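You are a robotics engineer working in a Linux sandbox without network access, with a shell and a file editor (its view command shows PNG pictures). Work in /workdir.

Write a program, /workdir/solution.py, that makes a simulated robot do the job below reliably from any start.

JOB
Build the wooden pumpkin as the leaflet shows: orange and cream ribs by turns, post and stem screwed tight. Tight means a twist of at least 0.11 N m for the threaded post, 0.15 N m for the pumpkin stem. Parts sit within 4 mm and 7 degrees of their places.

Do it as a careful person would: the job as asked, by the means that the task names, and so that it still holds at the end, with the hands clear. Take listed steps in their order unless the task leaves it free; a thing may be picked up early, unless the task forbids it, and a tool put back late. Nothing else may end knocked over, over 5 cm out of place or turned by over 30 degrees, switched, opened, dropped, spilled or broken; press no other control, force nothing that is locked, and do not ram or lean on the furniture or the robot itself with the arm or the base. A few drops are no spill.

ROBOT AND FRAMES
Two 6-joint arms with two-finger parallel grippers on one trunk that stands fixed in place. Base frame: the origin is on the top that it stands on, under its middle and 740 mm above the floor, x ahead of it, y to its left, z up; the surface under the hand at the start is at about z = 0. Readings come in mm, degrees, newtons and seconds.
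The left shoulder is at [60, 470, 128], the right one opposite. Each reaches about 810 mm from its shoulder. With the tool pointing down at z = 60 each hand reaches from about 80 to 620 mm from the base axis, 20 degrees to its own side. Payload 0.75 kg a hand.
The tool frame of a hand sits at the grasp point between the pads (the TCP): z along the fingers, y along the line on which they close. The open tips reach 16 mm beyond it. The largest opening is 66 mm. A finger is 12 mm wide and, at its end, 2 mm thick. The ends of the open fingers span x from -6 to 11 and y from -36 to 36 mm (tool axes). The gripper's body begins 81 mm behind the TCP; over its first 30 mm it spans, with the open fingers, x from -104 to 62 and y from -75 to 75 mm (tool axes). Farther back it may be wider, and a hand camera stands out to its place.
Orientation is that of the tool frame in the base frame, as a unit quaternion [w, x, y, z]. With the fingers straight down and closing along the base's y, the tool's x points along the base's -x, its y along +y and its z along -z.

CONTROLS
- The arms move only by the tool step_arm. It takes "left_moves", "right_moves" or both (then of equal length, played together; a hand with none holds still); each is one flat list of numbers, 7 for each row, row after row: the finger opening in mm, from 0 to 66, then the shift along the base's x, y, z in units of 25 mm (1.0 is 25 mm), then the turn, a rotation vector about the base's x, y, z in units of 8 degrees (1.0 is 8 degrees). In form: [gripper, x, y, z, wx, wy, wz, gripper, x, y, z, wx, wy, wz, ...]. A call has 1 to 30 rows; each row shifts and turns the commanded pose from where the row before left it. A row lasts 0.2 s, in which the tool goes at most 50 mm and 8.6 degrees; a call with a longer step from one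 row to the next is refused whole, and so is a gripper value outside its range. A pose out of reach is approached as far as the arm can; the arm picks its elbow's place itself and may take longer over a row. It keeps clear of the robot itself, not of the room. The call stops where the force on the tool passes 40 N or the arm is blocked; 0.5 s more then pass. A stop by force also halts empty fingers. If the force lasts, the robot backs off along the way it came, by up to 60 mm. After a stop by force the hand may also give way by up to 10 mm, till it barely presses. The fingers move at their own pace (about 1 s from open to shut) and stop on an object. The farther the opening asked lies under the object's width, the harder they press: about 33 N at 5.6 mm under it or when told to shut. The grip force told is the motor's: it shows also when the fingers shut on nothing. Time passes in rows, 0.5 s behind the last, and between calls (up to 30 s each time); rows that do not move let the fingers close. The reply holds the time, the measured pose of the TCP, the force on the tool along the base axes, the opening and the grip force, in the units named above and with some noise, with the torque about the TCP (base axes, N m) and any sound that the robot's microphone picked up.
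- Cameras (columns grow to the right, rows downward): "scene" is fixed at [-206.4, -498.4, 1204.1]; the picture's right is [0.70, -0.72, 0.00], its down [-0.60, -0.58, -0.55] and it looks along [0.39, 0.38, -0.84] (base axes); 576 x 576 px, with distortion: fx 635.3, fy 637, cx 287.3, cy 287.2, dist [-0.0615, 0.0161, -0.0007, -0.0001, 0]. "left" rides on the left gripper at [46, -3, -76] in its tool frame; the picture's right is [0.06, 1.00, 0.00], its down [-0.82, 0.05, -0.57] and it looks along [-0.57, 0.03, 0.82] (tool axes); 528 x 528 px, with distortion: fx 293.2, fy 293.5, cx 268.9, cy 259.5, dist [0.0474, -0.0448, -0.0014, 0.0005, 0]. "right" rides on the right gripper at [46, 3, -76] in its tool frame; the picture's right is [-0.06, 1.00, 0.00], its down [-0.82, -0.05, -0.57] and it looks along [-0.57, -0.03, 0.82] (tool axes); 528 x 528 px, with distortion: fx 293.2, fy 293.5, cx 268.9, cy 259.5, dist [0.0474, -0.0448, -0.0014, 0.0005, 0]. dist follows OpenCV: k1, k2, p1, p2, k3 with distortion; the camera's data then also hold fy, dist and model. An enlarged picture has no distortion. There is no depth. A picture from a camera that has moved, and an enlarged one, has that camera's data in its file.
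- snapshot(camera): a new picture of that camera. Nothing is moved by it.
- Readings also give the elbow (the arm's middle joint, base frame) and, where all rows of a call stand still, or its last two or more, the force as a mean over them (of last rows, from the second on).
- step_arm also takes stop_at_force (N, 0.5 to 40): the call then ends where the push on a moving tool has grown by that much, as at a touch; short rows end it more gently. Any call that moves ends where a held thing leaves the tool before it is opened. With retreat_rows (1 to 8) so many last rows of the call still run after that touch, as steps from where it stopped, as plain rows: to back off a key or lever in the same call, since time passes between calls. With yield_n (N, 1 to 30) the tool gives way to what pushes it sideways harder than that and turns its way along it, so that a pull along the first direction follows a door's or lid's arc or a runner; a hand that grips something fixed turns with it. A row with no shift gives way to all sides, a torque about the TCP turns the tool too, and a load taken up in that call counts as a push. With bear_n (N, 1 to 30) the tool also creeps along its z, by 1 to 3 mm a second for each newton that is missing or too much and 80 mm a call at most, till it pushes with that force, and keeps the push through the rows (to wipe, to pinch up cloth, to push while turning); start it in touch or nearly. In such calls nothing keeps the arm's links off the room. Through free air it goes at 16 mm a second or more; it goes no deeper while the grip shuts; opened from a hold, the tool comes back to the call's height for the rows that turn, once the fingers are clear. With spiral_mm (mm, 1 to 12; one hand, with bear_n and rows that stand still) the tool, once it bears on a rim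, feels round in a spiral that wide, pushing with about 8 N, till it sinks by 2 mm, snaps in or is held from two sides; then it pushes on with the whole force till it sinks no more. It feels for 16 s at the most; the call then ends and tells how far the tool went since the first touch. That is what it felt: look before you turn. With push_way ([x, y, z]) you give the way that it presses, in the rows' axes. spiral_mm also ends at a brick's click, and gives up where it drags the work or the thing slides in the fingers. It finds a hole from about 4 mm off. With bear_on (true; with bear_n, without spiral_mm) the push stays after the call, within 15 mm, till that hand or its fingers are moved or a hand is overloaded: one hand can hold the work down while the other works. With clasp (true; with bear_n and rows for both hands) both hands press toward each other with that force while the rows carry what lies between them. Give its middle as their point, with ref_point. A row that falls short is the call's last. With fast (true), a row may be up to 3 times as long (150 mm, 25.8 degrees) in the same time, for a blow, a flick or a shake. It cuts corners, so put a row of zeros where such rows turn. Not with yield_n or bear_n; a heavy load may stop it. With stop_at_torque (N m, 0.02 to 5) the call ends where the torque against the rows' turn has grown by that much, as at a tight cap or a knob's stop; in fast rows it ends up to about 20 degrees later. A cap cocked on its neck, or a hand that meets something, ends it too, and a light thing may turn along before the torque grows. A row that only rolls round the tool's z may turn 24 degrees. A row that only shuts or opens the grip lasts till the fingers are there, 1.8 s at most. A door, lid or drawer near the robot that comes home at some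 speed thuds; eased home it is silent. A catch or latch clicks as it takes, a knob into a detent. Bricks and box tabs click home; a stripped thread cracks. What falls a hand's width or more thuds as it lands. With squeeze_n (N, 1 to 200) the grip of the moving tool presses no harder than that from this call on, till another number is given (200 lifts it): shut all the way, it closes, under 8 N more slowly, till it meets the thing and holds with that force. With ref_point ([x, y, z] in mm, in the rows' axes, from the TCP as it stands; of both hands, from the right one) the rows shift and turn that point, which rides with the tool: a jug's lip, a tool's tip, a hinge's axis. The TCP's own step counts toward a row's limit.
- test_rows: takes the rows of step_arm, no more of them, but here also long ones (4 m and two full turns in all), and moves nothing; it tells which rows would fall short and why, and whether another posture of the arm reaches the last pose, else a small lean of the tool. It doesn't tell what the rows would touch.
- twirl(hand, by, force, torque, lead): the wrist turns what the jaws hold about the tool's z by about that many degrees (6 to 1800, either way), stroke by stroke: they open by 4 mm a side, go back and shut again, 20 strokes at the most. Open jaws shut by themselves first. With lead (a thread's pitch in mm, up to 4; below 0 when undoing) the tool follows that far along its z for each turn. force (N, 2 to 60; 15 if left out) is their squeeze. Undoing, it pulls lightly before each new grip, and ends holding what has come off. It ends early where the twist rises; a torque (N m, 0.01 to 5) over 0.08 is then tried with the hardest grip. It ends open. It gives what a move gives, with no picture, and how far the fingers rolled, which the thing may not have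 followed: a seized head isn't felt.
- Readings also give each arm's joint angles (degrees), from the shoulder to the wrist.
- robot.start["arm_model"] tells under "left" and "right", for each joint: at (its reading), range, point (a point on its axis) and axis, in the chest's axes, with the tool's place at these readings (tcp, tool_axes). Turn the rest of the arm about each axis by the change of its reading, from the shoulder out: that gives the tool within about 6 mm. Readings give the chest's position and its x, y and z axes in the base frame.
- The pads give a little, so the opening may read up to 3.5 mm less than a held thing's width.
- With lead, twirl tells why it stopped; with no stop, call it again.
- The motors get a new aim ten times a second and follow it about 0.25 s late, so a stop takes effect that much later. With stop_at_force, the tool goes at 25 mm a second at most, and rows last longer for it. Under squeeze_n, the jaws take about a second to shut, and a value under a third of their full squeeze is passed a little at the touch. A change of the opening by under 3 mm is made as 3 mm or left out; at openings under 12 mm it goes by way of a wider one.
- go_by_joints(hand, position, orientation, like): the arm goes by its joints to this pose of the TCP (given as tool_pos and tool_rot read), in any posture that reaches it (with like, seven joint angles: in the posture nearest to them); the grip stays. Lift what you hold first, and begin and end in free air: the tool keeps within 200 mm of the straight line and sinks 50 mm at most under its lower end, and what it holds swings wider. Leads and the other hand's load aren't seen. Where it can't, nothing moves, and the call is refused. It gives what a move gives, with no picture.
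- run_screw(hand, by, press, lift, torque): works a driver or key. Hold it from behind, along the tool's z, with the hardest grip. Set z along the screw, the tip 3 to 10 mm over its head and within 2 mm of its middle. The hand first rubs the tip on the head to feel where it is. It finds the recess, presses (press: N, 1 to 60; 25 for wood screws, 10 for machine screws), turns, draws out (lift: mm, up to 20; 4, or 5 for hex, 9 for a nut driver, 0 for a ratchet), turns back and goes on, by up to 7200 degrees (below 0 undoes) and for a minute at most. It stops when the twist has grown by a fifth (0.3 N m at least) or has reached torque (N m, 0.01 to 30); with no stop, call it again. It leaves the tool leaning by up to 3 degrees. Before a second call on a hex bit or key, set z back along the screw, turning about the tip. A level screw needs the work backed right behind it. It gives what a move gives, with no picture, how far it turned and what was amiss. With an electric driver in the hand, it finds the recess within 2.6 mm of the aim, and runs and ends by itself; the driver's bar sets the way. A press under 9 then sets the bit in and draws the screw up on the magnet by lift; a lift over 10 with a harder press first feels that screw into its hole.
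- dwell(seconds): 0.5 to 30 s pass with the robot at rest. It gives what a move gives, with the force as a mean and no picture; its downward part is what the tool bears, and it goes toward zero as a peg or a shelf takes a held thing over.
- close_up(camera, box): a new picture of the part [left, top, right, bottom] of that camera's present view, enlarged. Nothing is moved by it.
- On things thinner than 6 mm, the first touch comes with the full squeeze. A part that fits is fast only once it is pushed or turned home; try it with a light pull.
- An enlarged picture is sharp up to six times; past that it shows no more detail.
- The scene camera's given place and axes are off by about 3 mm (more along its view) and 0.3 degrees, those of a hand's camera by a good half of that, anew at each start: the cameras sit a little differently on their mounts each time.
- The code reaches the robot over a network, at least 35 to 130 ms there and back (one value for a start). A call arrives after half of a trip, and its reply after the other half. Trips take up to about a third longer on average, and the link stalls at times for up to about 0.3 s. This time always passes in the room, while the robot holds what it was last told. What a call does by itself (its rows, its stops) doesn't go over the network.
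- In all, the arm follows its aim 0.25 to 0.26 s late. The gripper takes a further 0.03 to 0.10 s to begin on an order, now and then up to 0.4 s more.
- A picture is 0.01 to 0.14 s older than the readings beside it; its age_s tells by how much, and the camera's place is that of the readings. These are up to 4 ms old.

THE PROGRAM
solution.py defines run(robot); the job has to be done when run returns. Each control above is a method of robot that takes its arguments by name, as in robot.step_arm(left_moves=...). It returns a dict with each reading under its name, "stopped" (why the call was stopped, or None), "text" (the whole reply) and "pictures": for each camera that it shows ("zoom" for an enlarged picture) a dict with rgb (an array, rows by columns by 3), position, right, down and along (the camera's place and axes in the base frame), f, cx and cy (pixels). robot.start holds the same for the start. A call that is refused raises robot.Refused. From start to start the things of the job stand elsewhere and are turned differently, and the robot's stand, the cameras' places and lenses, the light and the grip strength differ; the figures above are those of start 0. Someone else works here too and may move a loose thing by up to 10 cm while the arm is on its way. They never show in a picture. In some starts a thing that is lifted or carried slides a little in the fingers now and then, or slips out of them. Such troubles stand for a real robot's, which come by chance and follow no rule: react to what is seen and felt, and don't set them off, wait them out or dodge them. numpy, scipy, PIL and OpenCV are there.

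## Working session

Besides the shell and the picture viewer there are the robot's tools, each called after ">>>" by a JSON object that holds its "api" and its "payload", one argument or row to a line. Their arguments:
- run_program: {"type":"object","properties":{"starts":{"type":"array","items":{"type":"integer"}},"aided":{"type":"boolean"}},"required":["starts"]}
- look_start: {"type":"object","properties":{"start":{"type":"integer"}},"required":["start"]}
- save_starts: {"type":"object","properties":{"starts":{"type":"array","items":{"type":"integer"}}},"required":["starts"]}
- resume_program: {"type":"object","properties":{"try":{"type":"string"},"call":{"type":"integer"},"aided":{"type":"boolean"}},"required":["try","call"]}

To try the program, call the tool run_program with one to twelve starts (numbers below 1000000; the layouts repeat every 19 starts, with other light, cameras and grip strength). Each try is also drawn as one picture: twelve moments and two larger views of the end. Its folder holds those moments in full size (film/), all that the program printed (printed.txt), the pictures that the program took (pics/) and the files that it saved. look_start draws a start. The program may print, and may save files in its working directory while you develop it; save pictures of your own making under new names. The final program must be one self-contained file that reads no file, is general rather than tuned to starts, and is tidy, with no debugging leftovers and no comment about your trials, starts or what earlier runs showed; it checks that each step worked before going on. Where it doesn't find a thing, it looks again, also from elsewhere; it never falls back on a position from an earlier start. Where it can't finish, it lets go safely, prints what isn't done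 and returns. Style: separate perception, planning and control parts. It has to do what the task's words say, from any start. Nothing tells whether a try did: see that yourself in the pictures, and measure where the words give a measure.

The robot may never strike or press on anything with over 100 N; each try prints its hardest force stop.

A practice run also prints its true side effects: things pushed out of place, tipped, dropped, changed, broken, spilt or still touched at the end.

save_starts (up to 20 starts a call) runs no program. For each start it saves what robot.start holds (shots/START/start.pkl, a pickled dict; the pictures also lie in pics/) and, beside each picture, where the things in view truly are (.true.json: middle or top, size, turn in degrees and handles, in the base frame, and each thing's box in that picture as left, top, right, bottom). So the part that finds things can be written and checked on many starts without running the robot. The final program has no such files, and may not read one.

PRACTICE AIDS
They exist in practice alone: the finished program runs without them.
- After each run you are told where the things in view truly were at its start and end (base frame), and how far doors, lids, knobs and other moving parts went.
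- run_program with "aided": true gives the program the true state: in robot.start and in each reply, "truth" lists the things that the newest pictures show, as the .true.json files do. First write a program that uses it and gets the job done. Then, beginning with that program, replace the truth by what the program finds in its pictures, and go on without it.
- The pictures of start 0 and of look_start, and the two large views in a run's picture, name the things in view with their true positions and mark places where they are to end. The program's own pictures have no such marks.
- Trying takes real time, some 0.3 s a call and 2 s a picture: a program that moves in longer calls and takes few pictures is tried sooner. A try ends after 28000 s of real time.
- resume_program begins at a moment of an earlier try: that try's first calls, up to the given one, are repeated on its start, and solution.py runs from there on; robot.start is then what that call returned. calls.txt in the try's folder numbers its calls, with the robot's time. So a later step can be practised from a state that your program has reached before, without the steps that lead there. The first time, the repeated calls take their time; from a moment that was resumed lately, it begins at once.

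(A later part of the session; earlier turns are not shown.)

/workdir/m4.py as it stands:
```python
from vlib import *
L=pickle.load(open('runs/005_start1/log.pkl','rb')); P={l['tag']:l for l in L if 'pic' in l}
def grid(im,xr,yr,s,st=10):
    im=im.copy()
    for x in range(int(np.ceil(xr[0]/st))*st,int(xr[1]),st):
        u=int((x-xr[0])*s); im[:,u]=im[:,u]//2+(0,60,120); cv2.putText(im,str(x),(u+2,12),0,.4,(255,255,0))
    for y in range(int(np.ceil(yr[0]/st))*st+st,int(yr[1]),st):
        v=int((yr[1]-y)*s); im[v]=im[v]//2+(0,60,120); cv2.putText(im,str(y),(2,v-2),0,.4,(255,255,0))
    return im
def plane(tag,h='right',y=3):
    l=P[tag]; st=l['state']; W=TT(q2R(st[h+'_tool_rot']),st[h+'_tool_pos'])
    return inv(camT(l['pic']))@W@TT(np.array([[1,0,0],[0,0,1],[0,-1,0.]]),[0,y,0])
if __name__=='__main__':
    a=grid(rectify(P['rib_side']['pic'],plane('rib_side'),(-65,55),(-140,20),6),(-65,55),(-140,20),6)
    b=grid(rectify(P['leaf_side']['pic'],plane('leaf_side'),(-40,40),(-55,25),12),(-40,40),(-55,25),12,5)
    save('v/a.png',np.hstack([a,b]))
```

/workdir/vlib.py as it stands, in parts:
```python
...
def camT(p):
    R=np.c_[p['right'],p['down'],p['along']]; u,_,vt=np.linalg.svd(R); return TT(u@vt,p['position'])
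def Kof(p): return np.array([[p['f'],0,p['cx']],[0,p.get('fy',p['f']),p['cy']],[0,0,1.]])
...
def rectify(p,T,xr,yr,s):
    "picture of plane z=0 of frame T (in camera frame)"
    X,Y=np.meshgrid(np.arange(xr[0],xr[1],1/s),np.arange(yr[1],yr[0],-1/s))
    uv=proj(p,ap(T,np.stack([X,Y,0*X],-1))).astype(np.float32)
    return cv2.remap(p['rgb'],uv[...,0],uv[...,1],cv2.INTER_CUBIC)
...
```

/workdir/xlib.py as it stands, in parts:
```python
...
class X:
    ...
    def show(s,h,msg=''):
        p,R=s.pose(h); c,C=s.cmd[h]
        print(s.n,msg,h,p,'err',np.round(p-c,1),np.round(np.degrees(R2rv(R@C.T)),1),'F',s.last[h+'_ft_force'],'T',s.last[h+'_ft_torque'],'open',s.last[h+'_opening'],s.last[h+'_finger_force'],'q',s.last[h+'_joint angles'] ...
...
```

View /workdir/v/a.png

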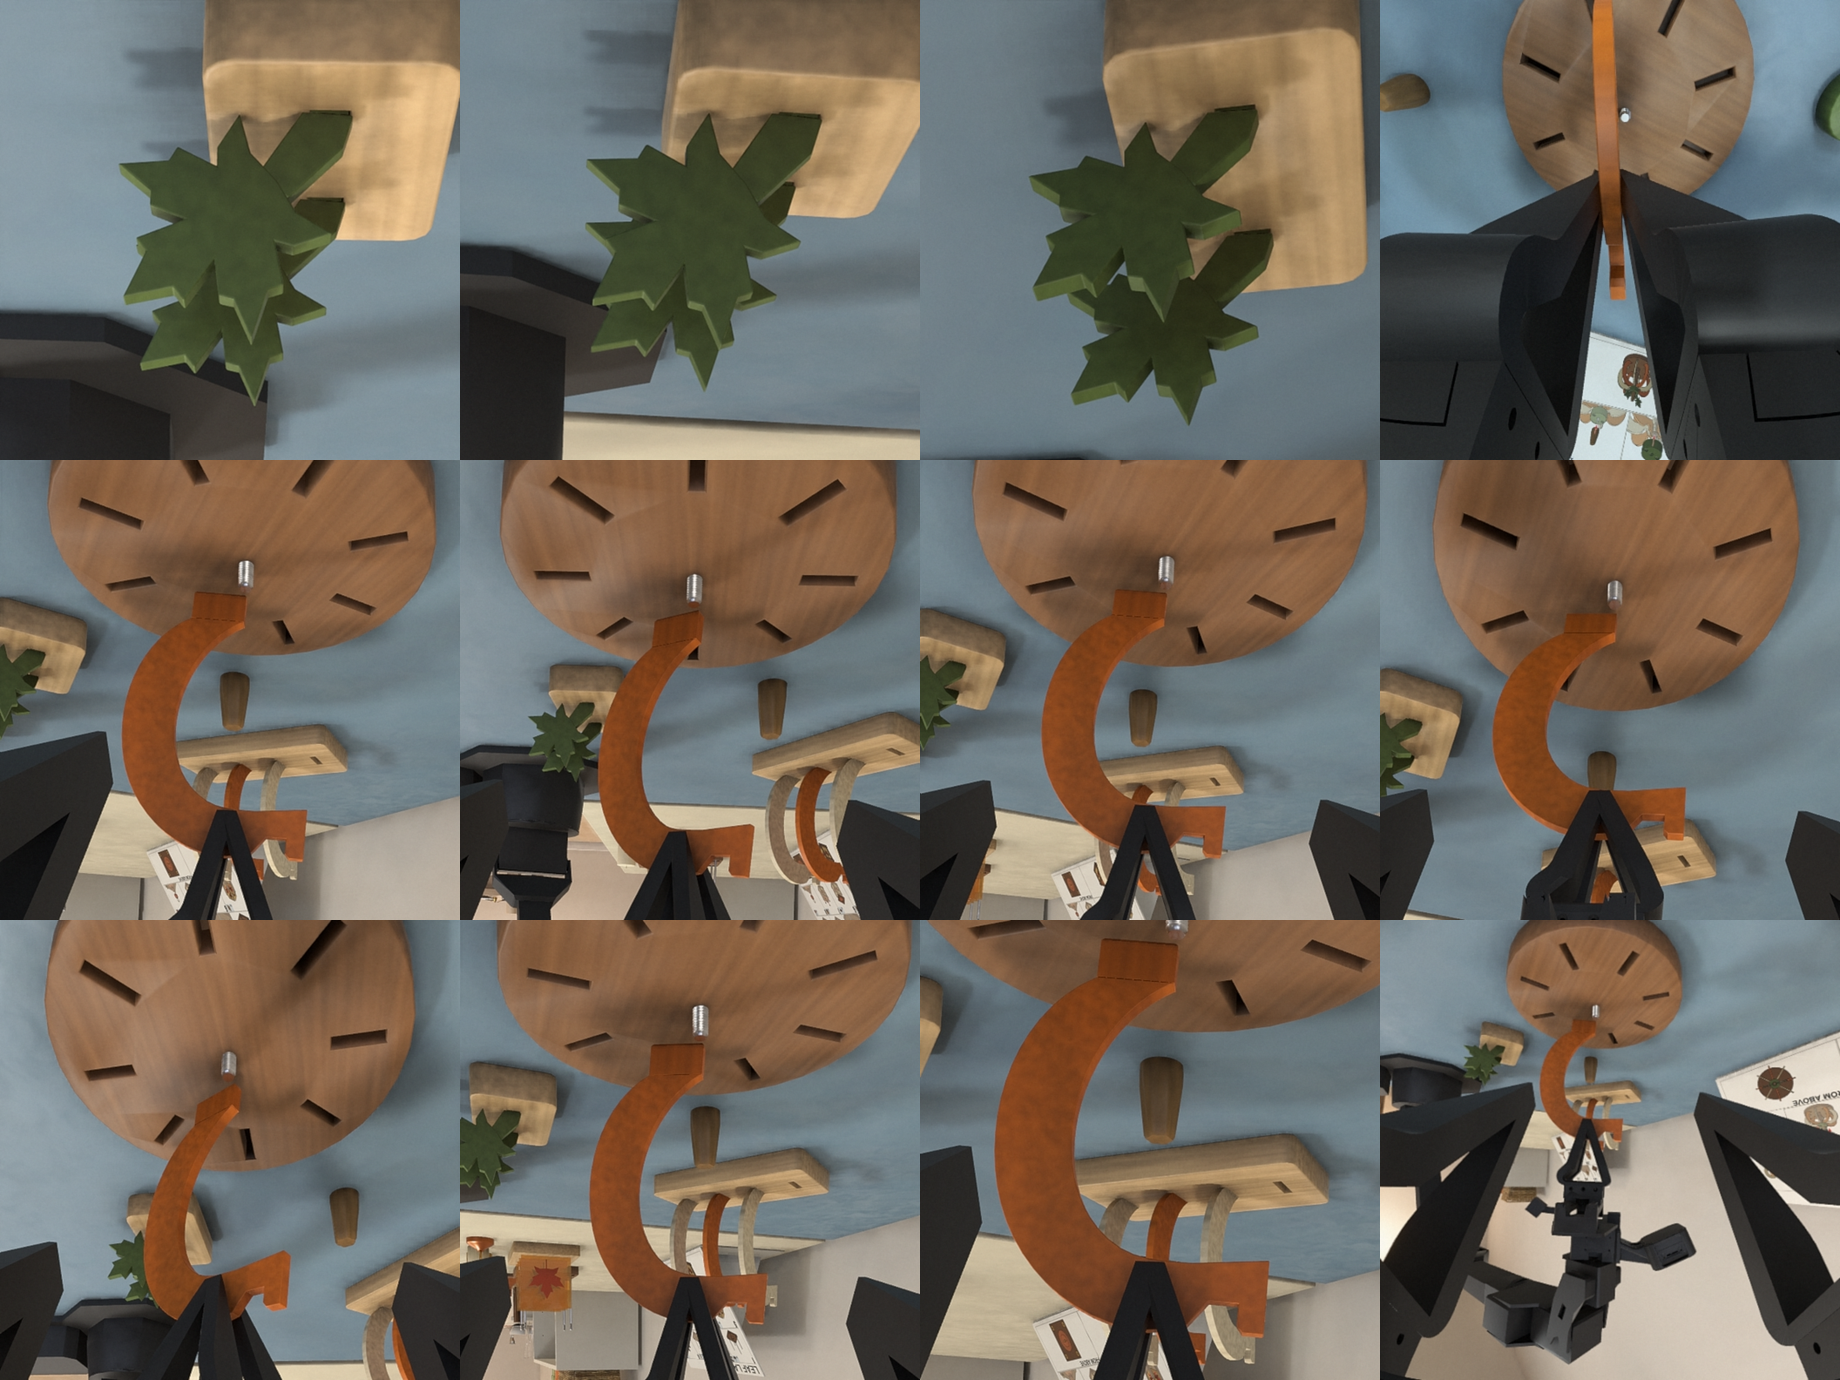

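```bash
mkdir -p /workdir/src; cd /workdir; cat > src/a_math.py <<'EOF'
import itertools

import cv2
import numpy as np
from scipy.optimize import least_squares
from scipy.spatial.transform import Rotation

# =====================================================================================
# Rigid motions. A pose is a 4 x 4 matrix; lengths are in mm, angles in degrees.
# =====================================================================================

DEG = np.pi / 180
UP = np.array([0.0, 0.0, 1.0])
TWIST_UNITS = np.array([1, 1, 1, DEG, DEG, DEG])


def pose(rotation=np.eye(3), place=(0, 0, 0)):
    result = np.eye(4)
    result[:3, :3] = rotation
    result[:3, 3] = place
    return result


def shift(x=0.0, y=0.0, z=0.0):
    return pose(place=(x, y, z))


def turn(x=0.0, y=0.0, z=0.0):
    """The turn by a rotation vector."""
    return pose(cv2.Rodrigues(np.array([x, y, z], float) * DEG)[0])


def from_twist(twist):
    return shift(*twist[:3]) @ turn(*twist[3:])


def to_twist(motion):
    return np.r_[motion[:3, 3], Rotation.from_matrix(motion[:3, :3]).as_rotvec() / DEG]


def inverse(motion):
    return pose(motion[:3, :3].T, -motion[:3, :3].T @ motion[:3, 3])


def carry(motion, points):
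    return np.asarray(points, float) @ motion[:3, :3].T + motion[:3, 3]


def unit(vectors):
    vectors = np.asarray(vectors, float)
    return vectors / (np.linalg.norm(vectors, axis=-1, keepdims=True) + 1e-12)


def length(vectors):
    return np.linalg.norm(vectors, axis=-1)


def squared_up(matrix):
    """The rotation nearest to a matrix of rounded axes."""
    u, _, vt = np.linalg.svd(matrix)
    return u @ vt


def bearing(vector):
    return np.arctan2(vector[1], vector[0]) / DEG


def wrap(angle, period=360.0):
    return (angle + period / 2) % period - period / 2


def angle_between(a, b):
    return np.arccos(np.clip(unit(a) @ unit(b), -1, 1)) / DEG


def tilt(motion):
    return angle_between(motion[:3, 2], UP)


def upright(motion, height=None):
    """The same pose stood upright, and at this height if one is given."""
    x, y, z = motion[:3, 3]
    return shift(x, y, z if height is None else height) @ turn(z=bearing(motion[:3, 0]))


EOF
cat > src/b_shapes.py <<'EOF'
# =====================================================================================
# Shapes of the kit's parts
# =====================================================================================

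class Section:
    """A flat outline with the signed distance to it (negative inside)."""
    STEP, MARGIN = 0.25, 8.0

    def __init__(self, outline):
        outline = np.asarray(outline, float)
        self.low = outline.min(0) - self.MARGIN
        self.high = outline.max(0) + self.MARGIN
        columns, rows = np.ceil((self.high - self.low) / self.STEP).astype(int) + 1
        inside = np.zeros((rows, columns), np.uint8)
        cv2.fillPoly(inside, [np.round((outline - self.low) / self.STEP * 16).astype(np.int32)], 1, shift=4)
        self.field = self.STEP * (cv2.distanceTransform(1 - inside, cv2.DIST_L2, 5)
                                  - cv2.distanceTransform(inside, cv2.DIST_L2, 5) + inside)

    def distance(self, a, b):
        ca, cb = np.clip(a, self.low[0], self.high[0]), np.clip(b, self.low[1], self.high[1])
        rows = np.rint((cb - self.low[1]) / self.STEP).astype(int)
        columns = np.rint((ca - self.low[0]) / self.STEP).astype(int)
        near, beyond = self.field[rows, columns], np.hypot(a - ca, b - cb)
        return np.where(beyond > 0, np.maximum(beyond + self.MARGIN, np.hypot(near, beyond)), near)


def along_outline(outline, spacing, closed=True):
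    """Points spread along an anticlockwise outline, with its direction and outward normal there."""
    outline = np.asarray(outline, float)
    points, directions = [], []
    for start, end in zip(outline if closed else outline[:-1], np.roll(outline, -1, 0)):
        count = max(1, round(length(end - start) / spacing))
        points += [start + (end - start) * (k + 0.5) / count for k in range(count)]
        directions += [unit(end - start)] * count
    directions = np.array(directions)
    return np.array(points), directions, np.c_[directions[:, 1], -directions[:, 0]]


class Shape:
    """A solid as points on its edges. Each has a direction, the normals of two faces and a kind."""
    SMOOTH, SHARP, HOLE = 0, 1, 2

    def __init__(self):
        self.points, self.directions, self.normal_a, self.normal_b = (np.zeros((0, 3)) for _ in range(4))
        self.kinds = np.zeros(0, int)
        self.skin = np.zeros((0, 3))
        self.facets = []

    def add_edges(self, points, directions, normal_a, normal_b, kind):
        for name, values in (("points", points), ("directions", directions),
                             ("normal_a", normal_a), ("normal_b", normal_b)):
            setattr(self, name, np.r_[getattr(self, name), np.broadcast_to(values, points.shape)])
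        self.kinds = np.r_[self.kinds, np.full(len(points), kind)]

    def add_hole(self, outline, height, place=np.eye(4), spacing=2.0):
        """The rim of a dark hole in a face that looks up; normal_b points out of the hole."""
        points, directions, normals = along_outline(outline, spacing)
        raised = [np.c_[values, np.zeros(len(values))] for values in (points, directions, normals)]
        rotation = place[:3, :3].T
        self.add_edges(carry(place, raised[0] + height * UP), raised[1] @ rotation, UP, raised[2] @ rotation,
                       self.HOLE)
        return self

    def finish(self, corners):
        self.low, self.high = corners.min(0), corners.max(0)
        self.middle = (self.low + self.high) / 2
        self.radius = length(corners - self.middle).max()


class Prism(Shape):
    """An anticlockwise outline drawn out from `near` to `far`; `axes` are its two axes and the third one."""

    def __init__(self, outline, near, far, axes=np.eye(3), spacing=3.0):
        super().__init__()
        outline = np.asarray(outline, float)
        self.section, self.axes, self.near, self.far = Section(outline), np.asarray(axes, float), near, far

        def place(flat, depth=0.0):
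            return np.c_[flat, np.broadcast_to(depth, len(flat))] @ self.axes

        points, directions, normals = along_outline(outline, spacing)
        for depth, side in ((near, -1), (far, 1)):
            self.add_edges(place(points, depth), place(directions), side * self.axes[2], place(normals), self.SHARP)
        sides = unit(np.roll(outline, -1, 0) - outline)
        outward = np.c_[sides[:, 1], -sides[:, 0]]
        for part in np.arange(0.5, 2 * round((far - near) / 2 / spacing + 0.49)):
            depth = near + (far - near) * part / (2 * round((far - near) / 2 / spacing + 0.49))
            self.add_edges(place(outline, depth), self.axes[2], place(outward), place(np.roll(outward, 1, 0)),
                           self.SMOOTH)
        front, back = place(outline, near), place(outline, far)
        self.facets = [front[None], back[None], np.stack([front, np.roll(front, -1, 0), np.roll(back, -1, 0), back], 1)]
        grid = np.mgrid[tuple(slice(a, b, spacing) for a, b in zip(outline.min(0), outline.max(0)))].reshape(2, -1).T
        self.skin = place(grid[self.section.distance(*grid.T) < -1.5], (near + far) / 2)
        self.finish(np.r_[front, back])

    def distance(self, points):
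        a, b, c = np.moveaxis(points @ self.axes.T, -1, 0)
        flat, deep = self.section.distance(a, b), np.maximum(self.near - c, c - self.far)
        return np.where((flat > 0) & (deep > 0), np.hypot(flat, deep), np.maximum(flat, deep))


class Lathe(Shape):
    """A profile of (radius, height) points, from the bottom to the top, turned about z."""

    def __init__(self, profile, spacing=3.0, sides=48):
        super().__init__()
        profile = np.asarray(profile, float)
        self.section = Section(np.r_[profile, profile[::-1] * [-1, 1]])

        def spin(flat, angles):
            flat = np.atleast_2d(flat)[:, None]
            return np.stack(np.broadcast_arrays(flat[..., 0] * np.cos(angles), flat[..., 0] * np.sin(angles),
                                                flat[..., 1]), -1).reshape(-1, 3)

        angles = np.arange(sides) * 2 * np.pi / sides
        points, directions, normals = along_outline(profile, spacing, closed=False)
        self.add_edges(spin(points, angles), spin(directions, angles), spin(normals, angles - np.pi / sides),
                       spin(normals, angles + np.pi / sides), self.SMOOTH)
        ways = unit(np.diff(profile, axis=0))
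        outward = np.r_[[[0, -1]], np.c_[ways[:, 1], -ways[:, 0]], [[0, 1]]]
        for corner, below, above in zip(profile, outward, outward[1:]):
            count = max(16, round(2 * np.pi * corner[0] / spacing))
            ring = np.arange(count) * 2 * np.pi / count
            self.add_edges(spin(corner, ring), spin([1, 0], ring + np.pi / 2), spin(below, ring), spin(above, ring),
                           self.SHARP if below @ above < 0.5 else self.SMOOTH)
        rings = spin(profile, angles[::2]).reshape(len(profile), -1, 3)
        beside = np.roll(rings, -1, 1)
        self.facets = [rings, np.stack([rings[:-1], beside[:-1], beside[1:], rings[1:]], 2).reshape(-1, 4, 3)]
        self.skin = spin(points * [0.6, 1], angles[::8])
        self.finish(rings.reshape(-1, 3))

    def distance(self, points):
        return self.section.distance(np.hypot(points[..., 0], points[..., 1]), points[..., 2])


def rectangle(x0, x1, y0, y1):
    return np.array([(x0, y0), (x1, y0), (x1, y1), (x0, y1)], float)


def circle(radius, corners=24):
    angles = np.arange(corners) * 2 * np.pi / corners
    return radius * np.c_[np.cos(angles), np.sin(angles)]


def rounded_block(size_x, size_y, height, corner=8.0):
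    arcs = [np.sign(arc[1]) * [size_x / 2 - corner, size_y / 2 - corner] + arc
            for arc in (np.roll(circle(corner, 12), -3 * k, 0)[:4] for k in range(4))]
    return Prism(np.concatenate(arcs), 0, height, spacing=5.0)


def plate(outline, spacing):
    """A 6 mm thick part that stands in its own xz plane."""
    return Prism(outline, -3, 3, axes=[(1, 0, 0), (0, 0, 1), (0, -1, 0)], spacing=spacing)


EOF
cat > src/d_vision.py <<'EOF'
# =====================================================================================
# Perception
# =====================================================================================

class Frame:
    """A pose relative to a parent frame, which a fit may change by about `slack` (mm and degrees, own axes)."""

    def __init__(self, start, slack=None, parent=None):
        self.start, self.parent = start, parent
        self.slack = None if slack is None else np.maximum(np.array(slack, float), 1e-3)
        self.change = np.zeros(6)

    def local(self):
        return self.start @ from_twist(self.change) if self.change.any() else self.start

    def world(self):
        return self.local() if self.parent is None else self.parent.world() @ self.local()

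    def free_chain(self):
        own = [] if self.slack is None else [self]
        return own if self.parent is None else own + self.parent.free_chain()


class Body:
    """A shape of one material that rides on a frame."""

    def __init__(self, shape, frame, material=None, offset=np.eye(4)):
        self.shape, self.frame, self.material, self.offset = shape, frame, material, offset

    def world(self):
        return self.frame.world() @ self.offset


def picture_pose(picture):
    return pose(squared_up(np.c_[picture["right"], picture["down"], picture["along"]]), picture["position"])


class View:
    """One picture, its lens, and the frame of the camera that took it."""

    def __init__(self, picture, frame, colours=None):
        self.rgb, self.frame, self.colours = picture["rgb"], frame, colours
        self.size = np.array(self.rgb.shape[1::-1])
        self.focal = np.array([picture["f"], picture.get("fy", picture["f"])], float)
        self.centre = np.array([picture["cx"], picture["cy"]], float)
        self.distortion = np.array(picture.get("dist", np.zeros(5)), float)
        logs = np.log(cv2.GaussianBlur(self.rgb.astype(np.float32), (0, 0), 0.6) + 10)
        red, green, blue = np.moveaxis(logs, -1, 0)
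        self.features = np.dstack([0.35 * red + 0.5 * green + 0.15 * blue, red - green, blue - green])
        self.masks = {}

    def mask(self, material):
        """How much each pixel looks like this material, from 0 to 1."""
        if material not in self.masks:
            self.masks[material] = self.colours.likeness(self.features, material)
        return self.masks[material]

    def eye(self):
        return self.frame.world()[:3, 3]

    def project(self, points, own=np.eye(4)):
        """The pixels of points given in the pose `own`."""
        seen = carry(inverse(self.frame.world()) @ own, points)
        flat = np.clip(seen[..., :2] / np.maximum(seen[..., 2:], 1e-3), -50, 50)
        if self.distortion.any():
            k1, k2, p1, p2, _ = self.distortion
            x, y = flat[..., 0], flat[..., 1]
            r2 = np.minimum(x * x + y * y, 1.7)
            flat = flat * (1 + r2 * (k1 + k2 * r2))[..., None] + np.stack(
                [2 * p1 * x * y + p2 * (r2 + 2 * x * x), p1 * (r2 + 2 * y * y) + 2 * p2 * x * y], -1)
        return flat * self.focal + self.centre

    def ground(self, pixels, height):
        """The points at this height that these pixels show."""
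        lens = np.array([[self.focal[0], 0, self.centre[0]], [0, self.focal[1], self.centre[1]], [0, 0, 1]])
        flat = cv2.undistortPoints(np.asarray(pixels, float).reshape(-1, 1, 2), lens, self.distortion).reshape(-1, 2)
        camera = self.frame.world()
        rays = np.c_[flat, np.ones(len(flat))] @ camera[:3, :3].T
        return camera[:3, 3] + rays * ((height - camera[2, 3]) / np.minimum(rays[:, 2], -1e-3))[:, None]

    def contains(self, pixels, border=3):
        return ((pixels >= border) & (pixels <= self.size - 1 - border)).all(-1)


def sample(image, pixels):
    """Values of an image at pixels given as rows by columns by 2."""
    pixels = np.asarray(pixels, np.float32)
    return cv2.remap(image, pixels[..., 0], pixels[..., 1], cv2.INTER_LINEAR, borderMode=cv2.BORDER_REPLICATE)


def hidden(points, eye, bodies, owner=None, margin=1.0):
    """Which points can't be seen from `eye`, because a body or its margin is in the way."""
    result = np.zeros(len(points), bool)
    for body in bodies:
        shape, into = body.shape, inverse(body.world())
        grow = -0.6 if body is owner else margin
        starts = carry(into, points)
        ways = carry(into, eye) - starts
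        ways = np.where(np.abs(ways) < 1e-6, 1e-6, ways)
        one, other = (shape.low - grow - starts) / ways, (shape.high + grow - starts) / ways
        enter = np.maximum(np.minimum(one, other).max(1), (0 if body is owner else 4 * margin) / length(ways))
        leave = np.minimum(np.maximum(one, other).min(1), 1)
        crossing = np.flatnonzero((enter < leave) & ~result)
        if len(crossing):
            steps = enter[crossing, None] + (leave - enter)[crossing, None] * np.linspace(0.02, 0.98, 20)
            inside = shape.distance(starts[crossing, None] + steps[..., None] * ways[crossing, None]) < grow
            result[crossing] = inside.any(1)
    return result


class Contour:
    """The edge points of a body that one view should show, and where the picture has them."""
    STEP = 0.5

    def __init__(self, body, view, blockers):
        self.body, self.view = body, view
        shape, own, eye = body.shape, body.world(), view.eye()
        toward = unit(carry(inverse(own), eye) - shape.points)
        facing_a, facing_b = (shape.normal_a * toward).sum(1), (shape.normal_b * toward).sum(1)
        hole = shape.kinds == Shape.HOLE
        outer = ~hole & ((facing_a > 0) != (facing_b > 0))
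        crease = (shape.kinds == Shape.SHARP) & (np.minimum(facing_a, facing_b) > 0.2)
        chosen = (outer | crease | (hole & (facing_a > 0.15))) & (np.abs((shape.directions * toward).sum(1)) < 0.97)
        chosen &= view.contains(view.project(shape.points, own))
        index = np.flatnonzero(chosen)
        self.expected = len(index)
        lifted = shape.points[index] + 1.5 * hole[index, None] * shape.normal_a[index]
        index = index[~hidden(carry(own, lifted), eye, blockers, owner=body)]
        self.index, self.points, self.directions = index, shape.points[index], shape.directions[index]
        self.hole, self.outer = hole[index], outer[index]
        outward = np.where(self.hole[:, None], shape.normal_b[index], shape.normal_a[index] + shape.normal_b[index])
        across = unit(np.cross(self.directions, toward[index]))
        self.across = across * np.where((across * outward).sum(1) < 0, -1, 1)[:, None]
        self.strength = np.zeros(len(index))

    def match(self, reach):
        """Look across each edge point, `reach` pixels to either side, for the edge in the picture."""
        view, own = self.view, self.body.world()
        pixels = view.project(self.points, own)
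        ways = unit(view.project(self.points + 0.2 * self.directions, own) - pixels)
        normals = np.c_[ways[:, 1], -ways[:, 0]]
        normals *= np.sign(((view.project(self.points + 0.2 * self.across, own) - pixels) * normals).sum(1))[:, None]
        offsets = np.arange(-np.ceil(reach) - 2.5, np.ceil(reach) + 2.6, self.STEP)
        lines = pixels[:, None] + offsets[:, None] * normals[:, None]
        profile = sum(sample(view.features, lines + side * ways[:, None]) for side in (-1.2, 0, 1.2)) / 3
        step = profile[:, 7:-3] - profile[:, 3:-7]
        contrast = np.where(self.hole[:, None], np.maximum(step[..., 0], 0), length(step * [1.0, 2.5, 1.5]))
        score = contrast / (contrast + 0.15)
        if self.body.material and view.colours:
            likeness = sample(view.mask(self.body.material), lines)
            inside, outside = likeness[:, 1:-9], likeness[:, 9:-1]
            score *= np.where(self.hole[:, None], 0.3 + 0.7 * outside,
                              (0.2 + 0.8 * inside) * np.where(self.outer[:, None], 1 - 0.3 * outside, 0.7))
        offsets = offsets[5:-5]
        peak = np.zeros(contrast.shape, bool)
        peak[:, 1:-1] = (contrast[:, 1:-1] >= contrast[:, :-2]) & (contrast[:, 1:-1] > contrast[:, 2:])
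        score *= peak & (contrast > 0.05)
        rows, best = np.arange(len(pixels)), np.argmax(score * np.exp(-0.7 * (offsets / reach) ** 2), 1)
        left, middle, right = (contrast[rows, np.clip(best + k, 0, len(offsets) - 1)] for k in (-1, 0, 1))
        nudge = np.clip(0.5 * (left - right) / np.minimum(left - 2 * middle + right, -1e-6), -0.5, 0.5)
        self.normals, self.strength = normals, score[rows, best]
        self.found = pixels + normals * (offsets[best] + self.STEP * nudge)[:, None]

    def misses(self):
        return ((self.found - self.view.project(self.points, self.body.world())) * self.normals).sum(1)

    def slopes(self, frames):
        """How the edge points move across their edges, in pixels, as each of the frames changes."""
        camera, places = self.view.frame.world(), carry(self.body.world(), self.points)
        seen = carry(inverse(camera), places)
        scaled = self.normals * self.view.focal / seen[:, 2:]
        pull = np.c_[scaled, -(scaled * seen[:, :2]).sum(1) / seen[:, 2]] @ camera[:3, :3].T
        result = np.zeros((len(places), len(frames), 6))
        for sign, chain in ((1, self.body.frame.free_chain()), (-1, self.view.frame.free_chain())):
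            for frame in chain:
                own = frame.world()
                result[:, frames.index(frame)] += sign * TWIST_UNITS * np.c_[
                    pull @ own[:3, :3], np.cross(places - own[:3, 3], pull) @ own[:3, :3]]
        return result.reshape(len(places), -1)


class Fit:
    """Changes the free frames till the bodies' edges lie on the edges in all the views."""

    def __init__(self, views, bodies, blockers=(), reaches=(6, 4, 3, 2, 2)):
        self.frames = []
        for item in (*views, *bodies):
            self.frames += [frame for frame in item.frame.free_chain() if frame not in self.frames]
        self.prior = 1 / np.concatenate([frame.slack for frame in self.frames]) ** 2
        self.information = np.diag(self.prior)
        for count, reach in enumerate(reaches):
            if count % 2 == 0:
                contours = [Contour(body, view, [*bodies, *blockers]) for view in views for body in bodies]
                self.contours = [contour for contour in contours if len(contour.points)]
            for contour in self.contours:
                contour.match(reach)
            for limit in (1.5 * reach, reach, 0.7 * reach):
                self._improve(limit)

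    def _improve(self, limit):
        matrix = np.diag(self.prior)
        vector = -self.prior * np.concatenate([frame.change for frame in self.frames])
        for contour in self.contours:
            misses, slopes = contour.misses(), contour.slopes(self.frames)
            weights = 2 * contour.strength * np.maximum(1 - (misses / limit) ** 2, 0) ** 2 / max(1.0, limit / 2) ** 2
            matrix += slopes.T @ (weights[:, None] * slopes)
            vector += slopes.T @ (weights * misses)
        self.information = matrix
        for frame, step in zip(self.frames, np.linalg.solve(matrix, vector).reshape(-1, 6)):
            frame.change = frame.change + step

    def support(self, body, view=None, holes=False):
        """The share of a body's outline (or of its holes' rims) that has an edge, and the number of such points."""
        hits = [((np.abs(c.misses()) < 1.2) & (c.strength > 0.2))[c.hole if holes else c.outer]
                for c in self.contours if c.body is body and view in (None, c.view)]
        hits = np.concatenate(hits) if hits else np.zeros(0)
        return hits.sum() / max(len(hits), 1), int(hits.sum())


EOF
cat > dev.py <<'EOF'
import glob
_ns=globals()
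for _f in sorted(glob.glob('/workdir/src/[a-y]_*.py')): exec(compile(open(_f).read(),_f,'exec'),_ns)
import pickle
np.set_printoptions(linewidth=200,suppress=True,precision=2)
def save(n,im): cv2.imwrite(n,np.ascontiguousarray(im[...,::-1]))
def overlay(fit,view,s=2,crop=None):
    im=cv2.resize(view.rgb,None,fx=s,fy=s,interpolation=cv2.INTER_CUBIC)
    for c in fit.contours:
        if c.view is not view: continue
        uv=view.project(c.points,c.body.world()); ok=(np.abs(c.misses())<1.2)&(c.strength>0.2)
        for p,o in zip(uv,ok): cv2.circle(im,tuple(np.round(((p+.5)*s-.5)*16).astype(int)),16,(0,255,0) if o else (255,0,255),-1,cv2.LINE_AA,4)
    return im
def tile(ims,cols,size=None):
    size=size or max(i.shape[0] for i in ims)
    ims=[cv2.resize(i,(size,size),interpolation=cv2.INTER_AREA) for i in ims]
    while len(ims)%cols: ims.append(ims[0]*0)
    return np.vstack([np.hstack(ims[i:i+cols]) for i in range(0,len(ims),cols)])
def q2T(st,h):
    q=st[h+'_tool_rot']; return pose(Rotation.from_quat([*q[1:],q[0]]).as_matrix(),st[h+'_tool_pos'])
EOF
cat > m5.py <<'EOF'
from dev import *
from vlib import rectify
from m4 import grid
L=pickle.load(open('runs/005_start1/log.pkl','rb')); P={l['tag']:l for l in L if 'pic' in l}
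def mkbase(r=70.3,ln=28.4,w=6.6,z=-.7,R=97.5,ch=1.5):
    b=Lathe([(R-ch,-24),(R,-24+ch),(R,-ch),(R-ch,0)],spacing=5)
    for k in range(8): b.add_hole(rectangle(r-ln/2,r+ln/2,-w/2,w/2),z,turn(z=45*k))
    return b
if __name__=='__main__':
    B=shift(252,-18,24)@turn(z=-87); ims=[]
    for tag in('slot','stud'):
        p=P[tag+'_full']['pic']; cam=Frame(picture_pose(p),[5,5,5,2,2,2]); v=View(p,cam); b=Body(mkbase(),Frame(B))
        f=Fit([v],[b],reaches=(20,14,10,6,4,3,2,2)); print(cam.change,f.support(b,holes=True),f.support(b))
        T=inverse(cam.world())@B; z=P[tag]['pic']
        if tag=='slot': ims+=[grid(rectify(z,T,(50,90),(-20,20),16),(50,90),(-20,20),16,5)]
        else:
            a=bearing(inverse(T)[:3,3]); ims+=[grid(rectify(z,T@turn(z=a+90)@turn(x=90),(-20,20),(-12,28),16),(-20,20),(-12,28),16,5)]
        ims+=[overlay(f,v)]
    save('v/a.png',tile(ims,2,640))
EOF
python3 m5.py
```

```text
[ 0.31  0.24  2.89  0.24 -0.56 -2.46] (np.float64(0.6139705882352942), 167) (np.float64(0.88), 110)
[ 0.23 -1.02  3.96 -0.27  1.46 -2.31] (np.float64(0.8577777777777778), 193) (np.float64(0.9886363636363636), 87)
```

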